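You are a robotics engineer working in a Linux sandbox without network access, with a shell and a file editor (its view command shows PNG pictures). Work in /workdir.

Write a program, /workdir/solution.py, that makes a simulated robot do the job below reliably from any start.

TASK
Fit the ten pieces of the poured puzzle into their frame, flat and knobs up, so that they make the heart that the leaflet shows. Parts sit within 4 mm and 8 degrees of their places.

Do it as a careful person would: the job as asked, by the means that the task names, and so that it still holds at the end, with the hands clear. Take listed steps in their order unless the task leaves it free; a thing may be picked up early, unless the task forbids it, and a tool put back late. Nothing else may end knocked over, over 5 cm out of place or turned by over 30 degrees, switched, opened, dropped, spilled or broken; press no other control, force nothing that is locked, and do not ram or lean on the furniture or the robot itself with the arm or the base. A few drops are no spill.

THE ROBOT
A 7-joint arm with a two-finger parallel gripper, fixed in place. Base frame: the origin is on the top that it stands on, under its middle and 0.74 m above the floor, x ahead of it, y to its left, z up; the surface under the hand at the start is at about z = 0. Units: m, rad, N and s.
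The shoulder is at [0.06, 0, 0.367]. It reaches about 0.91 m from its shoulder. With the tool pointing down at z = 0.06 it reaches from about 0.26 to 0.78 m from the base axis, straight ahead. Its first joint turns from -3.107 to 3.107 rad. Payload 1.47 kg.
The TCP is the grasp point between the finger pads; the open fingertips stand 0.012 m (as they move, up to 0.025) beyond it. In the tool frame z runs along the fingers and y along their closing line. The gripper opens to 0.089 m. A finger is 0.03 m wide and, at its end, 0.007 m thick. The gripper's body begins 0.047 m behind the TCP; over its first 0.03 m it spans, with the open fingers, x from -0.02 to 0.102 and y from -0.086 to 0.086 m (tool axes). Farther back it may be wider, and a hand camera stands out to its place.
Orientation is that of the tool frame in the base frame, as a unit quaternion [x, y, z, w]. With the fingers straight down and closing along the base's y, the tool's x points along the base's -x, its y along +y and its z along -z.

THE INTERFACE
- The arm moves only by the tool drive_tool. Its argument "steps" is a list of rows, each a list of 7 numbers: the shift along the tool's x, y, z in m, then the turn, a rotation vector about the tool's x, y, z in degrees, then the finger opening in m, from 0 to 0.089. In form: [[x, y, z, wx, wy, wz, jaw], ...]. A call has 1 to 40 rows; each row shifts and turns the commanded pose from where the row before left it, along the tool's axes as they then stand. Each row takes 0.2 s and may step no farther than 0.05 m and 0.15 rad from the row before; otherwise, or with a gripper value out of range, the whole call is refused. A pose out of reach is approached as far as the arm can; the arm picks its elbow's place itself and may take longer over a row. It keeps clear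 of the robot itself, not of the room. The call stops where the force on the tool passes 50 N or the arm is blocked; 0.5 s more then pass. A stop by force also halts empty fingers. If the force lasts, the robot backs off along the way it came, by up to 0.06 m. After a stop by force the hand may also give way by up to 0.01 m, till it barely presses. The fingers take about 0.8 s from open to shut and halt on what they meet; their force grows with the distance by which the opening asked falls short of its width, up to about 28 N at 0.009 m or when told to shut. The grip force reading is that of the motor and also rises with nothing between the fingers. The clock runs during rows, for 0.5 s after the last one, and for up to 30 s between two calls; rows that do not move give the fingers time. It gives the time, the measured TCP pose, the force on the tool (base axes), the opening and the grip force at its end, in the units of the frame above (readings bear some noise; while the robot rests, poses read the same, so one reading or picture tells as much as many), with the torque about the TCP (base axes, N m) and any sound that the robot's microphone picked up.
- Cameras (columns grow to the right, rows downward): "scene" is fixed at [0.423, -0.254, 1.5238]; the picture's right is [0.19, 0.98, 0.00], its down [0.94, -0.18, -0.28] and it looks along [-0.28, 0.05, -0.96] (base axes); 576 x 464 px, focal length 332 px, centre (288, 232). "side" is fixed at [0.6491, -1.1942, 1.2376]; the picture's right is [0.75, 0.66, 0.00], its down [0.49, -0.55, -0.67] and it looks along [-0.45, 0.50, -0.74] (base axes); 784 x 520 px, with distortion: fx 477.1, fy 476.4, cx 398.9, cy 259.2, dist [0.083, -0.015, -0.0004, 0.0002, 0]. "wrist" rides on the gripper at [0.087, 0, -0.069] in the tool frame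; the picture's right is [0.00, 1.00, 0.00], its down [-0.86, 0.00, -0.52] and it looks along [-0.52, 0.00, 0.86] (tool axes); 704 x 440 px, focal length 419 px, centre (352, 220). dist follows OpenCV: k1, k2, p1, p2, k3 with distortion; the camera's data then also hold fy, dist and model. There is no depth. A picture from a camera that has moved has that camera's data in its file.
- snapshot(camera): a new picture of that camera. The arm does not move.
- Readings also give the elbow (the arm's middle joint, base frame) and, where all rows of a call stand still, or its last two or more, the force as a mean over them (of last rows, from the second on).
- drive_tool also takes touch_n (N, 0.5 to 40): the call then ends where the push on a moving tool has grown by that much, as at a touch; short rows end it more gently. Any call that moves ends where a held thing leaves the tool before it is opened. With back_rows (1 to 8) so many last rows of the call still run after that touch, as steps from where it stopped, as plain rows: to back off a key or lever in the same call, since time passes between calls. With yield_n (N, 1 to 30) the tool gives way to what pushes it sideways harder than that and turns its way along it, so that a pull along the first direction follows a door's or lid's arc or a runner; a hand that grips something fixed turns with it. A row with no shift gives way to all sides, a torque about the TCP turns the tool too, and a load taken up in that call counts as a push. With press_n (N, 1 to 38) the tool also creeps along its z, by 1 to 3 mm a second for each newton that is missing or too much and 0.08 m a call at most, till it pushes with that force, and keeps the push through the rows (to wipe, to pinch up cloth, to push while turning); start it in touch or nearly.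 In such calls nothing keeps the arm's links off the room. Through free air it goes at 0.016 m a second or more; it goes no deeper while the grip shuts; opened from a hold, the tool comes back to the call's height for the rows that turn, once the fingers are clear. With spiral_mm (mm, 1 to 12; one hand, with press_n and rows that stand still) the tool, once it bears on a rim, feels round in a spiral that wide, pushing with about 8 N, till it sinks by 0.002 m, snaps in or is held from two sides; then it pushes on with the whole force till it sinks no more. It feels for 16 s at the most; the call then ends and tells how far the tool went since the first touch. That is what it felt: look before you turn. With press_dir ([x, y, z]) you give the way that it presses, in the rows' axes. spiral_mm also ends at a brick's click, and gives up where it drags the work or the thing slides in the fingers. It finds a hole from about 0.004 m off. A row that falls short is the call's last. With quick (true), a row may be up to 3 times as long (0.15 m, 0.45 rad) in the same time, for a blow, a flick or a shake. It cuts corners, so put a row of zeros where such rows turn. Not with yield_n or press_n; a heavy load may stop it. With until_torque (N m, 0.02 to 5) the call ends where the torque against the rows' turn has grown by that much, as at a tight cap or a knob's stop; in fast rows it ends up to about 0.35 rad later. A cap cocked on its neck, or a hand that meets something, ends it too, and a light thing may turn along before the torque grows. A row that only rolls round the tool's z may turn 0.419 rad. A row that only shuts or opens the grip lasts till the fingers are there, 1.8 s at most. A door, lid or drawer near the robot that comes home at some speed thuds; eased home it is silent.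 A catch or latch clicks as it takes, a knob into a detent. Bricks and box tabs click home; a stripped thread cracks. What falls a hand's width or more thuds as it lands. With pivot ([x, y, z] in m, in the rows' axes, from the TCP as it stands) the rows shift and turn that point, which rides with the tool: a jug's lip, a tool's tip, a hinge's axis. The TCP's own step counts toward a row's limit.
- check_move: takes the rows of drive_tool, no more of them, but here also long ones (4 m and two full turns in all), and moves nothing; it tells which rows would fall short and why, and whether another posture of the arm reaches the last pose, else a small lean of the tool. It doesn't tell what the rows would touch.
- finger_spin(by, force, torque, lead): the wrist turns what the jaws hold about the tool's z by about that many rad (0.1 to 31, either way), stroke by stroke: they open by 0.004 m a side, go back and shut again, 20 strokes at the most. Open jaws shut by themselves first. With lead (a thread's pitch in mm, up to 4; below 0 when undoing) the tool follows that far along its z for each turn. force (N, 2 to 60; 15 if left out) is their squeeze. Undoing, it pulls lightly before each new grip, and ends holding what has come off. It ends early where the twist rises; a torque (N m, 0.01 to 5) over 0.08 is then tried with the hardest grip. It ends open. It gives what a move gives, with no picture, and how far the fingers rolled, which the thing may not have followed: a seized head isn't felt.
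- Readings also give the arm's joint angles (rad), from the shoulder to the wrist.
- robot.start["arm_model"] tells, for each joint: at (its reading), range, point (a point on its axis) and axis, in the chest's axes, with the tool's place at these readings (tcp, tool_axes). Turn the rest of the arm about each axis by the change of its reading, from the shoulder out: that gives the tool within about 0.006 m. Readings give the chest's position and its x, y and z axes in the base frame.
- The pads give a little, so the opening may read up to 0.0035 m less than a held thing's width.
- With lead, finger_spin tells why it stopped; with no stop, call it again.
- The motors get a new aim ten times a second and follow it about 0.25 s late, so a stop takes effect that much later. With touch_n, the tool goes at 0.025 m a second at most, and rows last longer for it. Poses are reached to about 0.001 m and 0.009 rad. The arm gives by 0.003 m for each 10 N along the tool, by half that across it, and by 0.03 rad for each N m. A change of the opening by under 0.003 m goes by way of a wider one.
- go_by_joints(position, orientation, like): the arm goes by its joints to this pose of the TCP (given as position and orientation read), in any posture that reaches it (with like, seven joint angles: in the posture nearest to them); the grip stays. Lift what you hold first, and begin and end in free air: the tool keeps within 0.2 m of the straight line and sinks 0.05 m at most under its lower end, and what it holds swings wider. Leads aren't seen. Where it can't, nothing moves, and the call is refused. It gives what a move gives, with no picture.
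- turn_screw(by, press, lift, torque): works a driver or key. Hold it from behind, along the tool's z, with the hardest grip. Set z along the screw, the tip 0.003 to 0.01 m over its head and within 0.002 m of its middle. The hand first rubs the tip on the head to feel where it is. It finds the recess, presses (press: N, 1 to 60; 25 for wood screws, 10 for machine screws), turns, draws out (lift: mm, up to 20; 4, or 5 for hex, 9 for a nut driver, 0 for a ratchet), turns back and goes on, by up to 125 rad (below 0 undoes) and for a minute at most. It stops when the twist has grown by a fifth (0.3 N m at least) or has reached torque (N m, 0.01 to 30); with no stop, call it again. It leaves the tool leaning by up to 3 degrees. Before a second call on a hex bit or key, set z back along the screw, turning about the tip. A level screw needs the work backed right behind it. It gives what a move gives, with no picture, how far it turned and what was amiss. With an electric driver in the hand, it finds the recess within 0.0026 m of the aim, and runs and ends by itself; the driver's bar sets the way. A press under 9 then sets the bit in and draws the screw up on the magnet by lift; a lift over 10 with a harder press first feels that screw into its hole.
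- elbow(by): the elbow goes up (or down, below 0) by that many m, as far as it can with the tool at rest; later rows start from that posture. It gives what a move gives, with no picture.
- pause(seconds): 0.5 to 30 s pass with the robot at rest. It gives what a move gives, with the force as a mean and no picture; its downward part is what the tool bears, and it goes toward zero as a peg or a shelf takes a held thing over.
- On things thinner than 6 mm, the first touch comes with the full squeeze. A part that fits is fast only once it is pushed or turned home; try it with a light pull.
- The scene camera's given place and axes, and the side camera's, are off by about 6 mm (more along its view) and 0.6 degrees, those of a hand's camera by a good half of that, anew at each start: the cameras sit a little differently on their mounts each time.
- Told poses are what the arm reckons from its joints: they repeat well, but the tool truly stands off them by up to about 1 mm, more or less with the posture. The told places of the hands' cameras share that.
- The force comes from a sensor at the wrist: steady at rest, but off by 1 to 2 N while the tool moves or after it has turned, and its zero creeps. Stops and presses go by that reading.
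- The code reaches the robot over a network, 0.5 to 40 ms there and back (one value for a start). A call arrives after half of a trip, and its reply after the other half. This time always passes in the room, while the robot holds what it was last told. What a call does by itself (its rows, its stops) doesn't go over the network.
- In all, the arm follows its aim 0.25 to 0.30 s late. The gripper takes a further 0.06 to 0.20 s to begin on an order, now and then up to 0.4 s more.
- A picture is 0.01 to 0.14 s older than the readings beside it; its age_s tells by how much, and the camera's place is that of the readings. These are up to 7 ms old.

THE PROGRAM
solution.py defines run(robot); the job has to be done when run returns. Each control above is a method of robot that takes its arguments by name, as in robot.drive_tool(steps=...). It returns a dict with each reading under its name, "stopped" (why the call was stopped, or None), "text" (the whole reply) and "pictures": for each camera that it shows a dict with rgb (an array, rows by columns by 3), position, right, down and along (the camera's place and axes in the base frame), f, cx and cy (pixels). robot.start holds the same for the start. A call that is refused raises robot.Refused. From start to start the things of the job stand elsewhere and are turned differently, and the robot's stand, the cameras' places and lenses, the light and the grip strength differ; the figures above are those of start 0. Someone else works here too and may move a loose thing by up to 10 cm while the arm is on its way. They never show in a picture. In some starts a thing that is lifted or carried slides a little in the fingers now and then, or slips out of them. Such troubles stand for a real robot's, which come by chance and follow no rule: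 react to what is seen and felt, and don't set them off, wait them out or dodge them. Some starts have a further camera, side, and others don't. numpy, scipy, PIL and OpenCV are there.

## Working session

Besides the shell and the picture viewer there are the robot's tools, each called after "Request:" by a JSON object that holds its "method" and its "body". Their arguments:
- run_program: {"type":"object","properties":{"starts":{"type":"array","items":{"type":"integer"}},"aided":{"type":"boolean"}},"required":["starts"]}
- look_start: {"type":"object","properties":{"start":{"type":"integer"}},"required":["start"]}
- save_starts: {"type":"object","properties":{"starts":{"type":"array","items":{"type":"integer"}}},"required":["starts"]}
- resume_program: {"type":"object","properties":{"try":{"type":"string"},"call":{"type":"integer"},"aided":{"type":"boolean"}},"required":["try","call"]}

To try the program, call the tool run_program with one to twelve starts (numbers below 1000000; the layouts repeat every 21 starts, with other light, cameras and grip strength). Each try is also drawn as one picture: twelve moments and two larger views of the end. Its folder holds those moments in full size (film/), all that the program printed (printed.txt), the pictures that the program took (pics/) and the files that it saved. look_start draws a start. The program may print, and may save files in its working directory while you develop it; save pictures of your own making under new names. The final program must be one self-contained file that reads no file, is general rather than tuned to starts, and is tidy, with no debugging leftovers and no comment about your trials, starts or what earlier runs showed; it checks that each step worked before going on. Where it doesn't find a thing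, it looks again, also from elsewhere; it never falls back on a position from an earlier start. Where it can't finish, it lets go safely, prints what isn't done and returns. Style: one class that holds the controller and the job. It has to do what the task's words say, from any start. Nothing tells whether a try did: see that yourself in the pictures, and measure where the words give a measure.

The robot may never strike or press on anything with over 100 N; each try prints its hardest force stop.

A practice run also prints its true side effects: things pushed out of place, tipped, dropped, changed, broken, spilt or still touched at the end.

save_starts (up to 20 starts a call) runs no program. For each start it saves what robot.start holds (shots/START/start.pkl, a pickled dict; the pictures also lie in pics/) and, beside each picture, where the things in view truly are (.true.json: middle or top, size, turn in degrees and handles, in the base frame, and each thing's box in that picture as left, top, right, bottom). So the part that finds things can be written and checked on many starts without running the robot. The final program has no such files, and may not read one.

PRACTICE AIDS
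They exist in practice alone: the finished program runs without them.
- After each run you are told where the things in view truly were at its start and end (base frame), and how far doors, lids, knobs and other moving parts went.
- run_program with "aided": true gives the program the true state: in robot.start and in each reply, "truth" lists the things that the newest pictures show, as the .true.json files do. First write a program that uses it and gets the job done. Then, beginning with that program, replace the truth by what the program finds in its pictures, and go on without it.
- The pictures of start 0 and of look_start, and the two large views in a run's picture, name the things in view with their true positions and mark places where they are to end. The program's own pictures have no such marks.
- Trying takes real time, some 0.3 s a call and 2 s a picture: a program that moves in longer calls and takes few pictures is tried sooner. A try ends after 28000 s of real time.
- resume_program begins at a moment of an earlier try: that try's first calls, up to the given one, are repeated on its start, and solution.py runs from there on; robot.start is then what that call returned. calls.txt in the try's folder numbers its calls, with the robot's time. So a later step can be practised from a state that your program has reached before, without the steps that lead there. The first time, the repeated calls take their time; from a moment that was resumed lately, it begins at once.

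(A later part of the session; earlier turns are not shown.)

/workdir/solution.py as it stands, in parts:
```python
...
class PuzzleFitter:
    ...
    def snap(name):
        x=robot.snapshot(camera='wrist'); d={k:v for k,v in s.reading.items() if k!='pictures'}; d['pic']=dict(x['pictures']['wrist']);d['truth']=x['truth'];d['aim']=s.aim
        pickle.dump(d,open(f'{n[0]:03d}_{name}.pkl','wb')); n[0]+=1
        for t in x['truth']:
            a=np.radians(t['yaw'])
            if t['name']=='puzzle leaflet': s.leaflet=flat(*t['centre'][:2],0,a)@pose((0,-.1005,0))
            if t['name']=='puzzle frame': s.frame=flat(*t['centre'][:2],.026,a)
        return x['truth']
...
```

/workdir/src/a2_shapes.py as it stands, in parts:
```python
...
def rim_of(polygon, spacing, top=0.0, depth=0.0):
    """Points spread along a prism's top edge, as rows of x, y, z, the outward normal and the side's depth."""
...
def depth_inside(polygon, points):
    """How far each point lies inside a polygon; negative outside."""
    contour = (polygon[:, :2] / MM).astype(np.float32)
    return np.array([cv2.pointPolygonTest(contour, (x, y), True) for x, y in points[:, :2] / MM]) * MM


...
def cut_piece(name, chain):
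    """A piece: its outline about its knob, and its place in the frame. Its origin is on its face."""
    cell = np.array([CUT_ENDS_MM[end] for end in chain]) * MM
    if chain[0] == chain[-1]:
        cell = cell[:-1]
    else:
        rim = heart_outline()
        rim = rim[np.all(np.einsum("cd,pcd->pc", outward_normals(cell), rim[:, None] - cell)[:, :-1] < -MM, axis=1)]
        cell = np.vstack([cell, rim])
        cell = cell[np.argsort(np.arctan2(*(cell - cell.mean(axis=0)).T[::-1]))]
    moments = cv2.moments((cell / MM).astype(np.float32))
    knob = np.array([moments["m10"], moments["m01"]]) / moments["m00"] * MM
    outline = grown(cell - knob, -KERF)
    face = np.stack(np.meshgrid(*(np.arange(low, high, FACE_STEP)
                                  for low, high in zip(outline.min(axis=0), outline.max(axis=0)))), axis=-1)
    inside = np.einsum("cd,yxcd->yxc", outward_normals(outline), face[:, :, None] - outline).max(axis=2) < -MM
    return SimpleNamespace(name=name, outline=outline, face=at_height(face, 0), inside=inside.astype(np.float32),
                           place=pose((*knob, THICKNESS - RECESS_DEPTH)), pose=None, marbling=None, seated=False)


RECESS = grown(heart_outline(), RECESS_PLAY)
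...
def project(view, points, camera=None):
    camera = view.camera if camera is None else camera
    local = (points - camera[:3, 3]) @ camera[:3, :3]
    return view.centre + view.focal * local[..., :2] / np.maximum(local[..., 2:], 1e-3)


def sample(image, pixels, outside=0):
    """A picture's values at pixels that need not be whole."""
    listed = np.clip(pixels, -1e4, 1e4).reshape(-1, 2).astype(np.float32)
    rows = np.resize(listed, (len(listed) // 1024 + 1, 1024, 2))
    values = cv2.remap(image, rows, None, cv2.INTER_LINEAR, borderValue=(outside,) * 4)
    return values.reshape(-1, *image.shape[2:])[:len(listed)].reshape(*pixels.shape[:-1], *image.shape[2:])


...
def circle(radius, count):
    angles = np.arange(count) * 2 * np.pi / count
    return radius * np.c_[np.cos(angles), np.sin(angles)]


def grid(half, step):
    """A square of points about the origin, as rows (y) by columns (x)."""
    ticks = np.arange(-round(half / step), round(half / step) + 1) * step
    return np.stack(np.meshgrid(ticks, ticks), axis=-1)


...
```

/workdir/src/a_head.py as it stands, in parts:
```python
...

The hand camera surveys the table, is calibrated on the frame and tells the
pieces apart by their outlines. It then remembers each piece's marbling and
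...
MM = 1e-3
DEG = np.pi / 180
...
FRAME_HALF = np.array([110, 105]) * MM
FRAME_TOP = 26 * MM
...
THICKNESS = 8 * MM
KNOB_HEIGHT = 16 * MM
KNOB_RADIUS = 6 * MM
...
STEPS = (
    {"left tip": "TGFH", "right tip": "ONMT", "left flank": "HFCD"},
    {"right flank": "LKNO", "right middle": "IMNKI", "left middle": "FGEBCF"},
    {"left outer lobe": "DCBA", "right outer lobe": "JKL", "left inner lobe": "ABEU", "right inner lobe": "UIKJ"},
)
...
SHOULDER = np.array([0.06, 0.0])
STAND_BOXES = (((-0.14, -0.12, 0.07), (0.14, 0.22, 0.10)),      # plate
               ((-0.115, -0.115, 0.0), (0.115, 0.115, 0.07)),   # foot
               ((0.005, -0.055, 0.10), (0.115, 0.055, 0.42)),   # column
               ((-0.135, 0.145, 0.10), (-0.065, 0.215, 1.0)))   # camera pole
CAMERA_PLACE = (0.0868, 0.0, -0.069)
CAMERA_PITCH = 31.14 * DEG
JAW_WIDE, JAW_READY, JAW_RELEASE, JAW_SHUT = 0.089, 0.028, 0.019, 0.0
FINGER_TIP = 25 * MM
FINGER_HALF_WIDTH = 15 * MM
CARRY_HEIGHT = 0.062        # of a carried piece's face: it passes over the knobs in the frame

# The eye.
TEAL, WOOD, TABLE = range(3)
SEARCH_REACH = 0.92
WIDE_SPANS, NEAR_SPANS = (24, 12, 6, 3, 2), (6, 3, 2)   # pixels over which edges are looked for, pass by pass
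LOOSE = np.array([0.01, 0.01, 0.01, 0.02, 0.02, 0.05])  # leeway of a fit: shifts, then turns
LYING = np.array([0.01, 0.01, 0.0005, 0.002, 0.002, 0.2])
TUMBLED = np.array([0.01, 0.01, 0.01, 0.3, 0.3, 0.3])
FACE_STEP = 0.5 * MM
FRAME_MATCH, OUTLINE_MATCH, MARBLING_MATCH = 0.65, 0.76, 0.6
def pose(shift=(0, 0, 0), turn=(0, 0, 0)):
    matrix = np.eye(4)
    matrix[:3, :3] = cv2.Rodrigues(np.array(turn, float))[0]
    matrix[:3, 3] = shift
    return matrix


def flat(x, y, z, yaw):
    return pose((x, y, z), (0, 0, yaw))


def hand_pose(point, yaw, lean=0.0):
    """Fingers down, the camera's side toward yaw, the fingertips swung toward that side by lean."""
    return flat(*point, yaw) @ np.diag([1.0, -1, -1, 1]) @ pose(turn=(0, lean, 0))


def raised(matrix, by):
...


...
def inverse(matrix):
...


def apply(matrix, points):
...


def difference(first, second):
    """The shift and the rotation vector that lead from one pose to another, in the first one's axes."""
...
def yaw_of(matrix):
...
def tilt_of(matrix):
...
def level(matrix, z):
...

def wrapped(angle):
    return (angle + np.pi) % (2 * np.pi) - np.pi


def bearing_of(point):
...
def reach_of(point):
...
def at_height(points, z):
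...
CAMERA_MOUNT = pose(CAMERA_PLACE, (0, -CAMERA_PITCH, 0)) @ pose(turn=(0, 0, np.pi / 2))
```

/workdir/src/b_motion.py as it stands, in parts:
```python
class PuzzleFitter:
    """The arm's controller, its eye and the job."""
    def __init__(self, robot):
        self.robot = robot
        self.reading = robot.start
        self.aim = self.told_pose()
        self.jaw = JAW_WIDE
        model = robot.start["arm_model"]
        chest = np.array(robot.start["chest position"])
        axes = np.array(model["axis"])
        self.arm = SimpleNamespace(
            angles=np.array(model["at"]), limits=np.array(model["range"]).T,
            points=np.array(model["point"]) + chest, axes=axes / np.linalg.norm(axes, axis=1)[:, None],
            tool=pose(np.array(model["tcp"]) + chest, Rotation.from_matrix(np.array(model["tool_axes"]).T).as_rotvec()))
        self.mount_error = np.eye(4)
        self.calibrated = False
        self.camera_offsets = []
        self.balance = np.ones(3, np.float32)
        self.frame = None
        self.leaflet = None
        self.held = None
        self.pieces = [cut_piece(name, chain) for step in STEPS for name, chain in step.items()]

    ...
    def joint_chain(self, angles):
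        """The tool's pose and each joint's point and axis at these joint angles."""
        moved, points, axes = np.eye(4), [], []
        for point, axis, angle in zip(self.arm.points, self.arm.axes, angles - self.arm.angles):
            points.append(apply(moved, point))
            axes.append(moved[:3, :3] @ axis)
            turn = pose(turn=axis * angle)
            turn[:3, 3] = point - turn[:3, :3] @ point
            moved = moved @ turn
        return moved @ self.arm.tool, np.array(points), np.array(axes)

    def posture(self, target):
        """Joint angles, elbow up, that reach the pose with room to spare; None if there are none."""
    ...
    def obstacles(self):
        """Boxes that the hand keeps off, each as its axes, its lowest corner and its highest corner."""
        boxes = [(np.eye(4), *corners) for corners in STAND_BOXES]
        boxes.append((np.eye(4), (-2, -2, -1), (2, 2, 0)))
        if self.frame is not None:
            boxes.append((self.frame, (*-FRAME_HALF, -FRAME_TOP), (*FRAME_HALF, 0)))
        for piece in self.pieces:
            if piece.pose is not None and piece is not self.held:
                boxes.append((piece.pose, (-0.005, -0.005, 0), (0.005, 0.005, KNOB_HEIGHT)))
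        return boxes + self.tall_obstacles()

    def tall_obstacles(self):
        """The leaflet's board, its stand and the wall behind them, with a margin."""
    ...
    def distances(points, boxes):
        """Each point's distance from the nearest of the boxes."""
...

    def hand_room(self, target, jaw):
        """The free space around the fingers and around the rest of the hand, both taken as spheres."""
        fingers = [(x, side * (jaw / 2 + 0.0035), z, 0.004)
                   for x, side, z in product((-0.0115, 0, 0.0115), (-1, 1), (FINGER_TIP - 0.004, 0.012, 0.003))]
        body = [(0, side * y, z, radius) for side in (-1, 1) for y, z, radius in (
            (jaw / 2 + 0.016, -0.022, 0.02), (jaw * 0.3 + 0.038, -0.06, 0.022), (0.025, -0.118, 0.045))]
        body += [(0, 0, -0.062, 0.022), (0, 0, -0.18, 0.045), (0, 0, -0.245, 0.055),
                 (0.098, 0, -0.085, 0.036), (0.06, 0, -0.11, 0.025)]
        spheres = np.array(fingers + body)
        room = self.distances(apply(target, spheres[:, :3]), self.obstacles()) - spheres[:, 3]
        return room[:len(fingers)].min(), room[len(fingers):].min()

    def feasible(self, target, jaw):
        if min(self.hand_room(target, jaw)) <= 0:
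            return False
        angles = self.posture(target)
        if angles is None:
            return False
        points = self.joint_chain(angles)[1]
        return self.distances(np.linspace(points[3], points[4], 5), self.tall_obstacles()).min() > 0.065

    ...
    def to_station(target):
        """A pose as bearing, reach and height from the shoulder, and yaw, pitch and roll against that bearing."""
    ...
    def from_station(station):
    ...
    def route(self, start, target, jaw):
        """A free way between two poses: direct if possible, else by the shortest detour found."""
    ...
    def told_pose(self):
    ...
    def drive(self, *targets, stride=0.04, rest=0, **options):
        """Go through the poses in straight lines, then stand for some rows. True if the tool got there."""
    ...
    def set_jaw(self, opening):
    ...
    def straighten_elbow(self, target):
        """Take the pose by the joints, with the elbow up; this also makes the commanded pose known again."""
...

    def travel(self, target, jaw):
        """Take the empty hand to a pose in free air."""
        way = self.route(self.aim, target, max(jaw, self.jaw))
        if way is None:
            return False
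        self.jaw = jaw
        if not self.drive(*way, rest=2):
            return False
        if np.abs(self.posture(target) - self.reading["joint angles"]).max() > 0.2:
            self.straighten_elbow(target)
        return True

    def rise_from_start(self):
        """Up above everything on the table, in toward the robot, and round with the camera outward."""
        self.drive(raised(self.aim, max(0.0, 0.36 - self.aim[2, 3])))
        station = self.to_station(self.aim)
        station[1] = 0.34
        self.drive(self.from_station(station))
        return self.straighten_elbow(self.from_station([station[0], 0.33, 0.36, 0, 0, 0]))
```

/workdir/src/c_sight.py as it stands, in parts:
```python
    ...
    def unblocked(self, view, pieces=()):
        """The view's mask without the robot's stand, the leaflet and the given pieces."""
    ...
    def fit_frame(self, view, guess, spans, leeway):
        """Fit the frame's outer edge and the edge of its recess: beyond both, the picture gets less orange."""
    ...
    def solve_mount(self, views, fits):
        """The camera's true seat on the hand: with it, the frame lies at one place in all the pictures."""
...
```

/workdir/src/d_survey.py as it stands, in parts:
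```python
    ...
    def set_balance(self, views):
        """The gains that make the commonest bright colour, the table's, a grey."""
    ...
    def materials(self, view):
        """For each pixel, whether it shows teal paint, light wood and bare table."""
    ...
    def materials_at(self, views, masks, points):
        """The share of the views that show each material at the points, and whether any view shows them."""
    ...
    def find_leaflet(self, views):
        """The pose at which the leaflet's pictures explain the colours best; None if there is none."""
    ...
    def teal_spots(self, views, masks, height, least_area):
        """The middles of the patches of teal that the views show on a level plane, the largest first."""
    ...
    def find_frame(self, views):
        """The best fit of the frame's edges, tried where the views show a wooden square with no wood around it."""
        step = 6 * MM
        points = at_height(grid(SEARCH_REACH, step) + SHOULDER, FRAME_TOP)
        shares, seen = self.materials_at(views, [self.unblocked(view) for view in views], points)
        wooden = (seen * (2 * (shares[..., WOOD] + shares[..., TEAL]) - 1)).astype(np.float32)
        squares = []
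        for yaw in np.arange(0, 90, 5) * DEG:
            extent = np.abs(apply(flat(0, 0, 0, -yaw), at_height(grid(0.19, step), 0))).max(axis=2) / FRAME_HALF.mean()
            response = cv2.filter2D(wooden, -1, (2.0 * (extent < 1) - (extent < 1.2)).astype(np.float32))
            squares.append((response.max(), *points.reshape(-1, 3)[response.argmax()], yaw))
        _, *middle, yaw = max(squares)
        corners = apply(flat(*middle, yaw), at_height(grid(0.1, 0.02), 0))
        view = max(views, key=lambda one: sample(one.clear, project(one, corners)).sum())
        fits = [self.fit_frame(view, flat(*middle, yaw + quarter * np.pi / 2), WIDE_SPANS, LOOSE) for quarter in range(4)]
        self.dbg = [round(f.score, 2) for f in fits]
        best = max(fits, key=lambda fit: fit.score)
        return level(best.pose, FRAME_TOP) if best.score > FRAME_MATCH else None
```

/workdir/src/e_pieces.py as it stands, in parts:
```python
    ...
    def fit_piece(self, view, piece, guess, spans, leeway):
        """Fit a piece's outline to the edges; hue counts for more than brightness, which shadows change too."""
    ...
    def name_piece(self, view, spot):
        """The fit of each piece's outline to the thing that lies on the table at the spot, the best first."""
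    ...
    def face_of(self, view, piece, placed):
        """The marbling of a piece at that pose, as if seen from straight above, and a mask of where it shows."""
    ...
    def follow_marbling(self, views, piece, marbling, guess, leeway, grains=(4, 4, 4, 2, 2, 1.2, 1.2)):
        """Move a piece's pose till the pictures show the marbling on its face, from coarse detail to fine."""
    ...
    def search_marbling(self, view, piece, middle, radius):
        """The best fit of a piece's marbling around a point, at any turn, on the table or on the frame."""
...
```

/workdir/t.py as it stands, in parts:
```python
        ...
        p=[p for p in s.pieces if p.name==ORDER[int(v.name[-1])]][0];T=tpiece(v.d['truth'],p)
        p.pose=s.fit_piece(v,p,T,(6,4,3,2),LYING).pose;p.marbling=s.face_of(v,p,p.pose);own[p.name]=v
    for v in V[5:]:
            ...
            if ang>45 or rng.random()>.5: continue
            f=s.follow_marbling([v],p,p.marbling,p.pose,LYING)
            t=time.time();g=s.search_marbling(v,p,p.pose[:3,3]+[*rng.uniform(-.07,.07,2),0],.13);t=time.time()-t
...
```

```bash
cd /workdir && cat > src/f_look.py <<'E'
    # ------------------------------------------------------------------ looking for things

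    def survey(self):
        """Pictures of the whole table, from two rings of places that differ from one survey to the next."""
        self.surveys += 1
        shift = 13 * (self.surveys % 3 - 1)
        far = [(bearing, 0.45, 46) for bearing in np.arange(-105, 96, 40) + shift]
        near = [(bearing, 0.36, 12) for bearing in np.arange(-85, 76, 40) + shift]
        stations = far + near[::-1] if bearing_of(self.aim[:3, 3]) < 0 else far[::-1] + near
        return [self.snap() for bearing, reach, lean in stations
                if self.travel(self.from_station([bearing * DEG, reach, SURVEY_HEIGHT, 0, -lean * DEG, 0]))]

    def looks(self, point, distance, count=3):
        """Pictures of a point from above, each from another side, for as long as the caller wants more."""
        above = np.interp(distance, (CLOSE, OVERVIEW), (16, 7)) * DEG
        blockers = [(np.eye(4), *corners) for corners in STAND_BOXES] + self.tall_obstacles()
        used = []
        for length, (turn, lean) in product((distance, distance + 0.05, distance + 0.1), LOOK_TURNS_AND_LEANS):
            hand = hand_pose((0, 0, 0), bearing_of(point) + turn * DEG, lean * DEG)
            hand[:3, 3] = point - apply(hand @ CAMERA_MOUNT, (0, -length * np.sin(above), length * np.cos(above)))
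            eye = apply(hand, CAMERA_PLACE)
            if any(np.linalg.norm((eye - point) / length - ray) < 0.21 for ray in used):
                continue
            if hand[2, 3] < point[2] + 0.075 or self.distances(np.linspace(point, eye, 20), blockers).min() < 0.025:
                continue
            if self.feasible(hand, self.jaw) and self.travel(hand):
                used.append((eye - point) / length)
                yield self.snap()
                if len(used) == count:
                    return

    def explore(self):
        """Find the leaflet and the frame, calibrate the camera on the frame, and get to know the pieces."""
        views = []
        for _ in range(3):
            fresh = self.survey()
            views += fresh
            if not fresh:
                continue
            self.set_balance(views)
            self.leaflet = self.find_leaflet(views)
            self.frame = self.find_frame(fresh)
            if self.leaflet is not None and self.frame is not None and self.calibrate():
                break
        else:
            raise RuntimeError("the frame or the leaflet was not found")
        for view in views:
            view.camera = view.hand @ CAMERA_MOUNT @ self.mount_error
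        self.table_spots = self.find_table(views)
        self.visit_spots(fresh)

    def calibrate(self):
        views, fits = [], []
        for view in self.looks(self.frame[:3, 3], OVERVIEW, count=4):
            fit = self.fit_frame(view, self.frame, WIDE_SPANS, LOOSE)
            if fit.score > FRAME_MATCH:
                views.append(view)
                fits.append(fit)
        if len(views) >= 3:
            self.solve_mount(views, fits)
        return self.calibrated

    def visit_spots(self, views):
        """Have a close look at each patch of teal in the views that no known piece accounts for."""
        for spot in self.teal_spots(views, [self.unblocked(view) for view in views], THICKNESS, 0.00015):
            known = [piece for piece in self.pieces if piece.pose is not None]
            if len(known) == len(self.pieces):
                return
            if any(depth_inside(piece.outline, apply(inverse(piece.pose), [spot]))[0] > -4 * MM for piece in known):
                continue
            for view in self.looks(spot, CLOSE):
                if self.recognise(view, spot):
                    break

    def recognise(self, view, spot):
        """Tell which piece lies at the spot, and note its pose and its marbling."""
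        best, second, *_ = self.name_piece(view, spot)
        if best.score < OUTLINE_MATCH or best.score < second.score + 0.12 or best.piece.seated:
            return False
        piece = best.piece
        piece.pose = level(best.pose, THICKNESS)
        teal = sample(self.materials(view), project(view, apply(best.pose, piece.face[piece.inside > 0])))[:, TEAL].mean()
        if piece.marbling is None or teal > piece.teal:
            piece.marbling, piece.teal = self.face_of(view, piece, best.pose), teal
        return piece.teal > GLARE_FREE

    def move_frame(self, frame):
        """Take up a new pose of the frame; the pieces in it go along."""
        for piece in self.pieces:
            if piece.seated:
                piece.pose = frame @ inverse(self.frame) @ piece.pose
        self.frame = frame

    def track_frame(self, view):
        """Measure the frame near where it was. False if it is not there."""
        fit = self.fit_frame(view, level(self.frame, FRAME_TOP), NEAR_SPANS, STEADY)
        if fit.score > FRAME_MATCH:
            self.move_frame(fit.pose)
        return fit.score > FRAME_MATCH

    def frame_views(self):
        """Pictures of the whole frame, which is measured in each and looked for if it has gone."""
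        for _ in range(3):
            found = False
            for view in self.looks(self.frame[:3, 3], OVERVIEW):
                if self.track_frame(view):
                    found = True
                    yield view
                elif (frame := self.find_frame([view])) is not None:
                    self.move_frame(frame)
                    break
            else:
                if found:
                    return
                if (frame := self.find_frame(self.survey())) is not None:
                    self.move_frame(frame)
        raise RuntimeError("the frame was lost from sight")

    def misplacement(self, piece):
        """How far a piece is from its place, as a share of what is allowed."""
        error = difference(self.frame @ piece.place, piece.pose)
        return max(np.linalg.norm(error[:2]) / PLACE_SHIFT, abs(error[5]) / PLACE_TURN)

    def check_seat(self, view, piece):
        """Measure a piece in the frame. True if it lies flat in its place."""
        guess = self.frame @ level(inverse(self.frame) @ piece.pose, piece.place[2, 3])
        fit = self.follow_marbling([view], piece, piece.marbling, guess, LYING)
        if fit.score < MARBLING_MATCH:
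            return False
        piece.pose = fit.pose
        free = self.follow_marbling([view], piece, piece.marbling, fit.pose, HELD, grains=(2, 1.2, 1.2))
        return self.misplacement(piece) < 1 and (tilt_of(free.pose) < 4 * DEG or free.score < fit.score + 0.03)

    def inspect(self):
        """Look at the frame and check that all pieces fitted so far still lie in their places."""
        doubtful = [piece for piece in self.pieces if piece.seated]
        for view in self.frame_views():
            doubtful = [piece for piece in doubtful if not self.check_seat(view, piece)]
            if not doubtful:
                return
        for piece in doubtful:
            self.locate(piece, piece.pose[:3, 3])

    def measure_closely(self, piece, near):
        """Find a piece close to a point and take its whole pose, tilt included, from two sides."""
        views, fit = [], None
        for view in self.looks(near, CLOSE, count=4):
            single = self.search_marbling(view, piece, near, 0.03)
            if single.score > MARBLING_MATCH:
                views.append(view)
                fit = self.follow_marbling(views, piece, piece.marbling, single.pose, TUMBLED, grains=(6, 6, 4, 4, 2, 2, 1.2, 1.2))
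            if len(views) >= 2 and fit.score > MARBLING_MATCH:
                break
        if fit is None or fit.score < MARBLING_MATCH:
            return False
        piece.pose = fit.pose
        if tilt_of(fit.pose) < 3 * DEG:
            for height in (THICKNESS, FRAME_TOP + piece.place[2, 3]):
                if abs(fit.pose[2, 3] - height) < 2.5 * MM:
                    piece.pose = level(fit.pose, height)
                    piece.seated = height > FRAME_TOP and self.misplacement(piece) < 1
        return True

    def locate(self, piece, near):
        """Look for a piece that is not where it was: around that point first, then all over the table."""
        piece.pose, piece.seated = None, False
        if piece.marbling is not None and near is not None:
            for view in self.looks(np.r_[near[:2], THICKNESS], OVERVIEW + 0.04):
                fit = self.search_marbling(view, piece, near, 0.15)
                if fit.score > MARBLING_MATCH and self.measure_closely(piece, fit.pose[:3, 3]):
                    return True
        views = self.survey()
        self.visit_spots(views)
        return piece.pose is not None

E
cat > src/g_job.py <<'E'
    # ------------------------------------------------------------------ gripping

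    def can_grip(self, placed, grip, jaw):
        hand = placed @ grip
        return self.feasible(hand, jaw) and self.feasible(raised(hand, max(CARRY_HEIGHT - placed[2, 3], APPROACH)), jaw)

    def awkwardness(self, placed, grip, jaw):
        """Low for a hand that stands upright, has its camera outward and leaves room around its fingers."""
        _, _, _, yaw, pitch, roll = self.to_station(placed @ grip)
        crowding = max(0.0, 1 - self.hand_room(placed @ grip, jaw, sideways=True)[0] / (5 * MM))
        return (yaw / 2) ** 4 + abs(pitch) * (4 + 8 * abs(np.sin(yaw))) + 8 * abs(roll) + 3 * crowding

    def grips_at(self, placed, jaw, grips):
        """Those of the grips that can be made on a piece at that pose, the handiest first."""
        return (grip for grip in sorted(grips, key=lambda grip: self.awkwardness(placed, grip, jaw))
                if self.can_grip(placed, grip, jaw))

    def fitting_grips(self, piece):
        """The most upright grips with which the piece can be put in its place."""
        for leans in ((0,), (12, -12), (24, -24), (34, -34)):
            if grips := list(self.grips_at(self.frame @ piece.place, JAW_RELEASE, knob_grips(leans))):
                return grips
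        return []

    def pick(self, piece, grip):
        """Take a piece by its knob. False, with the hand empty and clear, if that did not work."""
        self.jaw = JAW_READY if self.feasible(piece.pose @ grip, JAW_READY + 4 * MM) else JAW_RELEASE
        if not self.travel(raised(piece.pose @ grip, APPROACH)):
            return False
        view = self.snap()
        marbled = self.follow_marbling([view], piece, piece.marbling, piece.pose, LYING)
        outlined = self.fit_piece(view, piece, marbled.pose if marbled.score > MARBLING_MATCH else piece.pose, NEAR_SPANS, LYING)
        if marbled.score < MARBLING_MATCH and outlined.score < OUTLINE_MATCH:
            return False
        piece.pose = (outlined if outlined.score > OUTLINE_MATCH else marbled).pose
        hand = level_if_flat(piece.pose) @ grip
        if self.drive(raised(hand, KNOB_HEIGHT + 3 * MM)) and self.drive(hand, stride=4 * MM, touch_n=TOUCH_FORCE):
            self.set_jaw(JAW_SHUT)
        if not self.grips_knob():
            self.let_go()
            return False
        view = self.snap()
        held = inverse(view.hand) @ piece.pose
        held[1, 3] = 0
        piece.in_hand = inverse(view.hand) @ self.fit_piece(view, piece, view.hand @ held, NEAR_SPANS, GRIPPED).pose
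        self.held = piece
        piece.held_marbling = self.face_of(view, piece, view.hand @ piece.in_hand)
        self.drive(raised(self.aim, max(CARRY_HEIGHT - piece.pose[2, 3], 0.025)), stride=0.012, rest=1)
        return self.still_held()

    def grips_knob(self):
        return self.jaw == JAW_SHUT and abs(self.reading["opening"] - 2 * KNOB_RADIUS) < 3.5 * MM

    def still_held(self):
        """Keep track of the piece in the hand; if it has gone, open the hand and clear off."""
        self.held.pose = self.aim @ self.held.in_hand
        if self.grips_knob():
            return True
        self.let_go()
        return False

    def let_go(self):
        self.set_jaw(max(self.jaw, JAW_RELEASE, self.reading["opening"] + 7 * MM * (self.jaw == JAW_SHUT)))
        self.held = None
        self.drive(raised(self.aim, APPROACH), stride=0.015, rest=2)

    def carry(self, placed):
        """Take the held piece above a pose and look at it there. None if it did not get there."""
        piece = self.held
        way = self.route(self.aim, raised(placed, CARRY_HEIGHT - placed[2, 3]) @ inverse(piece.in_hand), 2 * KNOB_RADIUS)
        if way is None:
            return None
        arrived = self.drive(*way, rest=2)
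        if not arrived:
            self.drive(rest=3)
        return self.snap() if self.still_held() and arrived else None

    def has_slid(self, view):
        """Whether the held piece has shifted in the fingers since they shut; its pose in the hand is updated."""
        piece = self.held
        piece.pose = view.hand @ piece.in_hand
        fit = self.follow_marbling([view], piece, piece.held_marbling, piece.pose, LYING)
        shift = difference(piece.pose, fit.pose)
        if fit.score > 0.4 and np.linalg.norm(shift[:2]) < 0.7 * MM and abs(shift[5]) < 1.5 * DEG:
            return False
        fit = self.follow_marbling([view], piece, piece.held_marbling, piece.pose, HELD)
        if fit.score > MARBLING_MATCH:
            piece.pose, piece.in_hand = fit.pose, inverse(view.hand) @ fit.pose
        return True

    def lower(self, hand):
        """Feel down to that pose of the hand and a little beyond. How far above it the piece met something."""
        self.drive(raised(hand, -4 * MM), stride=2 * MM, touch_n=TOUCH_FORCE)
        return self.reading["position"][2] - hand[2, 3]

    # ------------------------------------------------------------------ putting down

    def parking_poses(self, next_grips):
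        """Free places on the table for the held piece, near ones first, from which it can be gripped anew."""
        piece = self.held
        grip = inverse(piece.in_hand)
        boxes = [box for box in self.obstacles() if box is not TABLE_BOX]
        boxes += [(other.pose, (*other.outline.min(axis=0), -1), (*other.outline.max(axis=0), 1))
                  for other in self.pieces if other is not piece and other.pose is not None]
        spots = [spot for spot, room in zip(self.table_spots, self.distances(self.table_spots, boxes))
                 if room > 0.065 and 0.3 < reach_of(spot) < 0.6]
        spots.sort(key=lambda spot: np.linalg.norm(spot - piece.pose[:3, 3]))
        for wanted in (next_grips, knob_grips((0,))):
            for spot, turn in product(spots, np.array([0, 45, -45, 90, -90, 135, -135]) * DEG):
                placed = flat(*spot, bearing_of(spot) + turn - yaw_of(grip))
                if self.can_grip(placed, grip, JAW_RELEASE) and any(self.can_grip(placed, one, JAW_READY) for one in wanted):
                    yield placed

    def park(self, next_grips):
        """Put the held piece down on a free part of the table."""
        piece, tried = self.held, []
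        for placed in self.parking_poses(next_grips):
            if any(np.linalg.norm(placed[:3, 3] - spot) < 0.06 for spot in tried):
                continue
            tried.append(placed[:3, 3])
            view = self.carry(placed)
            if self.held is None:
                return
            if view is not None:
                self.has_slid(view)
                hand = placed @ inverse(piece.in_hand)
                self.drive(raised(hand, 8 * MM), stride=5 * MM, touch_n=TOUCH_FORCE)
                if not self.reading["stopped"] and self.lower(hand) < 6 * MM or len(tried) > 3:
                    piece.pose = placed
                    self.let_go()
                    return
                self.drive(raised(hand, CARRY_HEIGHT - THICKNESS))
        raise RuntimeError("there is no free place on the table")

    def roomiest_pose(self, piece, wish, wanted):
        """The pose in the frame, near the wished one, that keeps the wanted room to the wall and the other pieces."""
        rim = rim_of(piece.outline, 2 * MM)[:, :2]
        points = at_height(np.vstack([piece.outline, rim]), 0)
        others = [apply(inverse(self.frame) @ other.pose, at_height(other.outline, 0))
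                  for other in self.pieces if other.seated]

        def cost(change):
            placed = wish @ flat(*change[:2] * MM, 0, change[2] * 2 * DEG)
            outline = apply(placed, points)
            room = np.min([depth_inside(RECESS, outline)] + [-depth_inside(other, outline) for other in others], axis=0)
            return np.sum(np.maximum((wanted - room) / MM, 0) ** 4) ** 0.5 + 0.02 * change @ change

        change = minimize(cost, np.zeros(3), method="Nelder-Mead",
                          options={"initial_simplex": np.vstack([np.zeros(3), 0.5 * np.eye(3)]), "xatol": 0.02, "fatol": 1e-3}).x
        return wish @ flat(*change[:2] * MM, 0, change[2] * 2 * DEG)

    def hover(self, entry):
        """Bring the held piece just over a pose in the frame, by sight. False if it slid or the frame has gone."""
        piece = self.held
        target = raised(self.frame @ entry, HOVER) @ inverse(piece.in_hand)
        self.drive(target, stride=5 * MM, rest=2, touch_n=TOUCH_FORCE)
        for _ in range(4):
            if self.reading["stopped"]:
                return False
            view = self.snap()
            if self.has_slid(view) or not self.track_frame(view):
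                return False
            error = difference(piece.pose, self.frame @ entry)
            if np.linalg.norm(error[:2]) + 0.03 * abs(error[5]) < 0.6 * MM:
                break
            correction = piece.pose @ flat(*0.7 * error[:2], 0, 0.7 * error[5]) @ inverse(piece.pose)
            self.drive(correction @ self.aim, rest=2)
        return True

    def insert(self):
        """Lower the held piece into its place, ease it toward the wall and let go. False if it did not go in."""
        piece = self.held
        view = self.carry(self.frame @ piece.place)
        if view is None or self.has_slid(view) or not self.track_frame(view):
            return False
        entry = self.roomiest_pose(piece, piece.place, 2.5 * MM)
        for aside in np.vstack([np.zeros((2, 2)), circle(1.2 * MM, 4)]):
            if not self.hover(pose((*aside, 0)) @ entry):
                break
            seat = raised(self.aim, (self.frame @ entry)[2, 3] - piece.pose[2, 3])
            if self.lower(seat) < 2.5 * MM:
                self.ease_outward(piece)
                self.let_go()
                view = self.snap()
                piece.seated = self.track_frame(view) and self.check_seat(view, piece)
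                return piece.seated
            self.drive(raised(seat, HOVER), stride=5 * MM)
        self.drive(raised(self.aim, CARRY_HEIGHT - (self.aim @ piece.in_hand)[2, 3]), rest=2)
        self.still_held()
        return False

    def ease_outward(self, piece):
        """Slide the held piece a little away from the places that are still empty, to leave room there."""
        empty = [other.place[:3, 3] for other in self.pieces if other is not piece and not other.seated]
        away = piece.place[:3, 3] - np.mean(empty, axis=0) if empty else np.zeros(3)
        goal = self.roomiest_pose(piece, pose(SNUG * away / max(np.linalg.norm(away), MM)) @ piece.place, 0.5 * MM)
        hand = self.frame @ goal @ inverse(piece.in_hand)
        hand[2, 3] = self.reading["position"][2] + 0.5 * MM
        self.drive(raised(self.aim, hand[2, 3] - self.aim[2, 3]), hand, stride=MM)
        piece.pose = self.frame @ goal

    # ------------------------------------------------------------------ the job

    def advance(self, piece):
        """Bring a piece into its place, or else to where it can be gripped for that. False if neither worked."""
        fitting = self.fitting_grips(piece)
        if not fitting:
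            raise RuntimeError(f"the place of the {piece.name} piece is out of reach")
        place = self.frame @ piece.place
        fitting.sort(key=lambda grip: self.awkwardness(place, grip, JAW_RELEASE) +
                     self.awkwardness(piece.pose, grip, JAW_READY) - 30 * np.max(piece.outline @ grip[:2, 0]))
        direct = next((grip for grip in fitting if self.can_grip(piece.pose, grip, JAW_RELEASE)), None)
        if direct is not None and tilt_of(piece.pose) < 2 * DEG:
            if not self.pick(piece, direct):
                return False
            if self.insert():
                return True
        else:
            grip = next(self.grips_at(piece.pose, JAW_RELEASE, knob_grips((0, 12, -12, 24, -24, 34, -34))), None)
            if grip is None or not self.pick(piece, grip):
                return False
        if self.held is None:
            return False
        self.park(fitting)
        return True

    def fit_all(self):
        """Fit the first piece that is not in its place, and so on, checking the whole frame after each."""
        setbacks = 0
        while loose := [piece for piece in self.pieces if not piece.seated and piece.tries < TRIES]:
            piece = loose[0]
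            piece.tries += 1
            if piece.pose is None:
                self.locate(piece, None)
            elif not self.advance(piece):
                self.locate(piece, piece.pose[:3, 3])
            self.inspect()

    def work(self):
        try:
            self.rise_from_start()
            self.explore()
            self.fit_all()
        except (RuntimeError, self.robot.Refused) as trouble:
            print(f"Stopped early: {trouble}.")
        if self.held is not None:
            self.drive(raised(self.aim, -self.aim[2, 3]), stride=3 * MM, touch_n=TOUCH_FORCE)
            self.let_go()
        self.travel(self.from_station([bearing_of(self.aim[:3, 3]), 0.33, SURVEY_HEIGHT, 0, 0, 0]))
        missing = [piece.name for piece in self.pieces if not piece.seated]
        print(f"Not in place: {', '.join(missing)}." if missing else "All ten pieces lie in their places.")


def run(robot):
    PuzzleFitter(robot).work()
E
cat >> src/d_survey.py <<'E'
    def find_table(self, views):
        """Points well inside the table, with nothing near them but, perhaps, the puzzle."""
        points = at_height(grid(SEARCH_REACH, 0.01) + SHOULDER, 0)
        shares, _ = self.materials_at(views, [self.unblocked(view) for view in views], points)
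        puzzle = cv2.dilate(shares[..., TEAL].astype(np.float32), np.ones((7, 7))) > 0.3
        puzzle |= np.all(np.abs(apply(inverse(self.frame), points)[..., :2]) < FRAME_HALF + 0.03, axis=2)
        room = cv2.distanceTransform(((shares[..., TABLE] > 0.4) | puzzle).astype(np.uint8), cv2.DIST_L2, 5) * 0.01
        return at_height(points[::2, ::2, :2][room[::2, ::2] > 0.08], THICKNESS)

E
python3 - <<'E'
s=open('src/a_head.py').read()
s=s.replace('''# The eye.''','''APPROACH = 0.04             # the hand waits this far above a grip
HOVER = 0.011               # a piece waits this far above its seat
SURVEY_HEIGHT = 0.36
TOUCH_FORCE = 3

# The job.
PLACE_SHIFT, PLACE_TURN = 3.2 * MM, 5 * DEG     # what a piece may be off its place, with a margin to the task's
SNUG = 1.0 * MM             # a piece is set this much aside to leave room for the next ones
TRIES = 10

# The eye.
CLOSE, OVERVIEW = 0.18, 0.28    # distances of the camera from a piece and from the frame
LOOK_TURNS_AND_LEANS = [(turn, 0) for turn in (0, 90, -90, 150, -150, 45, -45)] + [(0, lean) for lean in (15, 30, -15, 45, -30)]''')
s=s.replace('TUMBLED =','''STEADY = np.array([0.002, 0.002, 0.0007, 0.003, 0.003, 0.01])
GRIPPED = np.array([0.0005, 0.0005, 0.0001, 0.001, 0.001, 0.01])
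HELD = np.array([0.003, 0.003, 0.002, 0.1, 0.1, 0.1])
GLARE_FREE = 0.3
TUMBLED =''')
s=s.replace('CAMERA_PLACE = (','TABLE_BOX = (np.eye(4), (-2, -2, -1), (2, 2, 0))\nCAMERA_PLACE = (')
s=s.replace('''def wrapped(angle):''','''def level_if_flat(matrix):
    return level(matrix, matrix[2, 3]) if tilt_of(matrix) < 2 * DEG else matrix


def knob_grips(leans):
    """Poses of the hand on a knob, in the piece's axes: all round it, at these leans (degrees)."""
    grips = []
    for yaw, lean in product(np.arange(0, 360, 15) * DEG, np.array(leans) * DEG):
        aside = np.clip(lean * 0.02, -8 * MM, 8 * MM)
        height = 2 * MM + (FINGER_HALF_WIDTH - abs(aside)) * abs(np.sin(lean))
        grips.append(hand_pose((0, 0, height), yaw, lean) @ pose((aside, 0, -FINGER_TIP)))
    return grips


def wrapped(angle):''')
open('src/a_head.py','w').write(s)
s=open('src/a2_shapes.py').read()
s=s.replace("marbling=None, seated=False)","marbling=None, teal=0.0,\n                           in_hand=None, held_marbling=None, seated=False, tries=0)")
open('src/a2_shapes.py','w').write(s)
s=open('src/b_motion.py').read()
s=s.replace("        self.held = None\n","        self.table_spots = None\n        self.surveys = 0\n        self.held = None\n")
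s=s.replace("self.jaw = JAW_WIDE","self.jaw = JAW_READY")
s=s.replace("boxes.append((np.eye(4), (-2, -2, -1), (2, 2, 0)))","boxes.append(TABLE_BOX)")
a=s.index("    def hand_room");b=s.index("    def feasible")
s=s[:a]+'''    def hand_room(self, target, jaw, sideways=False):
        """The free space around the fingers and around the rest of the hand, both taken as spheres."""
        fingers = [(x, side * (jaw / 2 + 0.0035), z, 0.004)
                   for x, side, z in product((-0.0115, 0, 0.0115), (-1, 1), (FINGER_TIP - 0.004, 0.012, 0.003))]
        body = [(0, side * y, z, radius) for side in (-1, 1) for y, z, radius in (
            (jaw / 2 + 0.016, -0.022, 0.02), (jaw * 0.3 + 0.038, -0.06, 0.022), (0.025, -0.118, 0.045))]
        body += [(0, 0, -0.062, 0.022), (0, 0, -0.18, 0.045), (0, 0, -0.245, 0.055),
                 (0.098, 0, -0.085, 0.036), (0.06, 0, -0.11, 0.025)]
        if self.held is not None:
            corners = apply(self.held.in_hand, at_height(self.held.outline, 0))
            body += [(*corner, 0.0) for corner in corners]
        spheres = np.array(fingers + body)
        boxes = self.obstacles()
        if sideways:
            tip = apply(target, (0, 0, FINGER_TIP))
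            boxes = [box for box in boxes if box[2][2] == KNOB_HEIGHT and np.linalg.norm(box[0][:3, 3] - tip) > 0.015]
        room = self.distances(apply(target, spheres[:, :3]), boxes) - spheres[:, 3]
        return room[:len(fingers)].min(), room[len(fingers):].min()

'''+s[b:]
a=s.index("    def travel");b=s.index("    def rise_from_start")
s=s[:a]+'''    def travel(self, target):
        """Take the empty hand to a pose in free air."""
        way = self.route(self.aim, target, self.jaw)
        if way is None or not self.drive(*way, rest=2):
            return False
        if np.abs(self.posture(target) - self.reading["joint angles"]).max() > 0.2:
            self.straighten_elbow(target)
        return True

'''+s[b:]
s=s.replace("0.36 - self.aim","SURVEY_HEIGHT - self.aim").replace("0.33, 0.36, 0","0.33, SURVEY_HEIGHT, 0")
open('src/b_motion.py','w').write(s)
E
cat > dev/trace.py <<'E'


import pickle as _pk, time as _tm, functools as _ft, inspect as _in
np.set_printoptions(precision=2,suppress=True,linewidth=220)
_ORDER=['left outer lobe','left inner lobe','left middle','left tip','left flank','right middle','right tip','right inner lobe','right flank','right outer lobe']
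_S=SimpleNamespace(depth=0,n=0,calls=0,log=None,truth=None,t0=_tm.process_time())
def _L(*a): print('  '*_S.depth+' '.join(str(x) for x in a),file=_S.log,flush=True)
def _P(m): return 'None' if m is None else f'({m[0,3]*1e3:.1f} {m[1,3]*1e3:.1f} {m[2,3]*1e3:.1f} y{yaw_of(m)/DEG:.1f} t{min(tilt_of(m),np.pi-tilt_of(m))/DEG:.1f})'
def _F(x):
    if isinstance(x,np.ndarray): return _P(x) if x.shape==(4,4) else str(x*1e3) if x.size<4 else '.'
    if isinstance(x,SimpleNamespace):
        if hasattr(x,'outline'): return f'<p{_ORDER.index(x.name)}>'
        if hasattr(x,'rgb'): return f'#{x.n}'
        if hasattr(x,'score'): return f'{_F(x.piece) if hasattr(x,"piece") else ""}{_P(x.pose)}s={x.score:.2f}'
    if isinstance(x,(list,tuple)): return '['+' '.join(_F(y) for y in x[:2])+(f'..{len(x)}' if len(x)>2 else '')+']'
    if isinstance(x,float): return f'{x:.4f}'
    return str(x)
def _wrap(name,leaf):
    f=getattr(PuzzleFitter,name)
    def g(s,*a,**k):
        if not leaf: _L(name,*map(_F,a),f'@call{_S.calls}')
        quiet=getattr(_S,'quiet',0);_S.quiet=quiet or leaf;_S.depth+=1
        try: r=f(s,*a,**k)
        finally: _S.depth-=1;_S.quiet=quiet
        if quiet: return r
        x=''
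        if name in('fit_frame','fit_piece','follow_marbling'):
            G=[m for m in a if isinstance(m,np.ndarray) and m.shape==(4,4)][0];_L(name,*[_F(y) for y in a[:2] if not isinstance(y,np.ndarray)],f's={r.score:.2f}',difference(G,r.pose)*1e3);return r
        if name=='check_seat': x=difference(s.frame@a[1].place,a[1].pose)*1e3
        if name=='roomiest_pose': x=difference(a[0].place,r)*1e3
        if name=='calibrate': x=difference(np.eye(4),s.mount_error)*1e3
        if name=='pick' and r: x=a[0].in_hand[:3,3]*1e3
        if name in('locate','measure_closely'): x=_P(a[0].pose)
        _L(name,*(map(_F,a) if leaf else ()),'->',_F(r),x);return r
    setattr(PuzzleFitter,name,g)
for _n in 'explore calibrate visit_spots inspect locate measure_closely pick park hover insert advance has_slid'.split():
    if hasattr(PuzzleFitter,_n): _wrap(_n,False)
for _n in 'find_leaflet find_frame name_piece fit_frame fit_piece follow_marbling search_marbling check_seat roomiest_pose lower'.split(): _wrap(_n,True)
_route=PuzzleFitter.route
def _r(s,a,b,*k):
    w=_route(s,a,b,*k)
    if w is None: _L('NO ROUTE',_P(a),_P(b))
    return w
PuzzleFitter.route=_r
_snap=PuzzleFitter.snap
def _sn(s):
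    v=_snap(s);v.n=_S.n;_S.n+=1
    d={k:x for k,x in vars(v).items() if k not in('rgb','clear')};d['rgb']=v.rgb.astype(np.uint8);d['clear']=np.packbits(v.clear>0);d['truth']=_S.truth;d['call']=_S.calls
    d['held']=s.held and (s.held.name,s.held.in_hand);d['frame']=s.frame;d['poses']=[(p.pose,p.seated) for p in s.pieces]
    _pk.dump(d,open(f'v{v.n:03d}.pkl','wb'));return v
PuzzleFitter.snap=_sn
class _Robot:
    def __init__(s,r): s.r=r;s.start=r.start;s.Refused=r.Refused
    def __getattr__(s,n):
        def f(**k):
            _S.calls+=1
            try: x=getattr(s.r,n)(**k)
            except s.Refused as e: _L('REFUSED',n,e);raise
            if x.get('truth'): _S.truth=x['truth']
            if x.get('stopped'): _L('STOP',f'call{_S.calls}',x['stopped'],x['position'],x['contact_force'],x['opening'])
            return x
        return f
_drive=PuzzleFitter.drive
def _d(s,*a,**k):
    r=_drive(s,*a,**k)
    if not r and not s.reading['stopped']: _L('SHORT',f'call{_S.calls}',_P(a[-1]) if a else '',_P(s.told_pose()),s.reading['joint angles'])
    return r
PuzzleFitter.drive=_d
def run(robot):
    _S.log=open('log.txt','w');s=PuzzleFitter(_Robot(robot))
    try: s.work()
    finally:
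        _pk.dump({k:v for k,v in vars(s).items() if k not in('robot','reading')},open('state.pkl','wb'))
        print('clock',s.reading['clock'],'calls',_S.calls,'pics',_S.n,'cpu',round(_tm.process_time()-_S.t0),'tries',[p.tries for p in s.pieces])
E
cat > dev/build.sh <<'E'
#!/bin/bash
cd /workdir
cat src/a_head.py src/a2_shapes.py src/[b-z]_*.py "$@" > solution.py && python3 -c "import ast;ast.parse(open('solution.py').read())" && wc -l solution.py
E
chmod +x dev/build.sh; dev/build.sh dev/trace.py; df -h /workdir | tail -1; python3 --version
```

```text
1350 solution.py
/dev/vda        252G  2.4G   79G   3% /
Python 3.13.15
```

Request:
{"method": "run_program", "body": {"starts": [0], "aided": true}}

```text
start 0: the program ran to its end; ended at 686 s after 465 calls; force stops 0; side effects: none; picture: runs/010_start0/film.png
truly, at the start (base frame, m): puzzle frame middle [0.473, 0.008, 0.013], turned -38.0 degrees; puzzle piece middle [0.762, -0.084, 0.012], turned 124.0 degrees; puzzle piece middle [0.524, -0.37, 0.012], turned -170.0 degrees; puzzle piece middle [0.306, 0.126, 0.012], turned 7.0 degrees; puzzle piece middle [0.345, 0.239, 0.012], turned -146.0 degrees; puzzle piece middle [0.334, -0.173, 0.012], turned -92.0 degrees; puzzle piece middle [0.302, 0.362, 0.012], turned 39.0 degrees; puzzle piece middle [0.68, -0.228, 0.012], turned 155.0 degrees; puzzle piece middle [0.582, -0.177, 0.012], turned -57.0 degrees; puzzle piece middle [0.202, 0.169, 0.012], turned -4.0 degrees; puzzle piece middle [0.446, -0.291, 0.012], turned -15.0 degrees; puzzle leaflet middle [0.624, 0.21, 0.133], turned -45.0 degrees
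truly, at the end (base frame, m): puzzle frame middle [0.473, 0.008, 0.013], turned -38.0 degrees; puzzle piece middle [0.441, 0.074, 0.032], turned -38.0 degrees; puzzle piece middle [0.479, 0.07, 0.032], turned -38.0 degrees; puzzle piece middle [0.464, 0.032, 0.032], turned -38.0 degrees; puzzle piece middle [0.421, -0.021, 0.032], turned -38.0 degrees; puzzle piece middle [0.427, 0.029, 0.032], turned -38.0 degrees; puzzle piece middle [0.493, -0.002, 0.032], turned -38.0 degrees; puzzle piece middle [0.46, -0.051, 0.032], turned -38.0 degrees; puzzle piece middle [0.523, 0.033, 0.032], turned -38.0 degrees; puzzle piece middle [0.518, -0.036, 0.032], turned -38.0 degrees; puzzle piece middle [0.553, 0.005, 0.032], turned -37.0 degrees; puzzle leaflet middle [0.624, 0.21, 0.133], turned -45.0 degrees
All ten pieces lie in their places.
clock 686.0 calls 465 pics 153 cpu 51 tries [2, 2, 2, 3, 2, 1, 2, 1, 1, 2]
```

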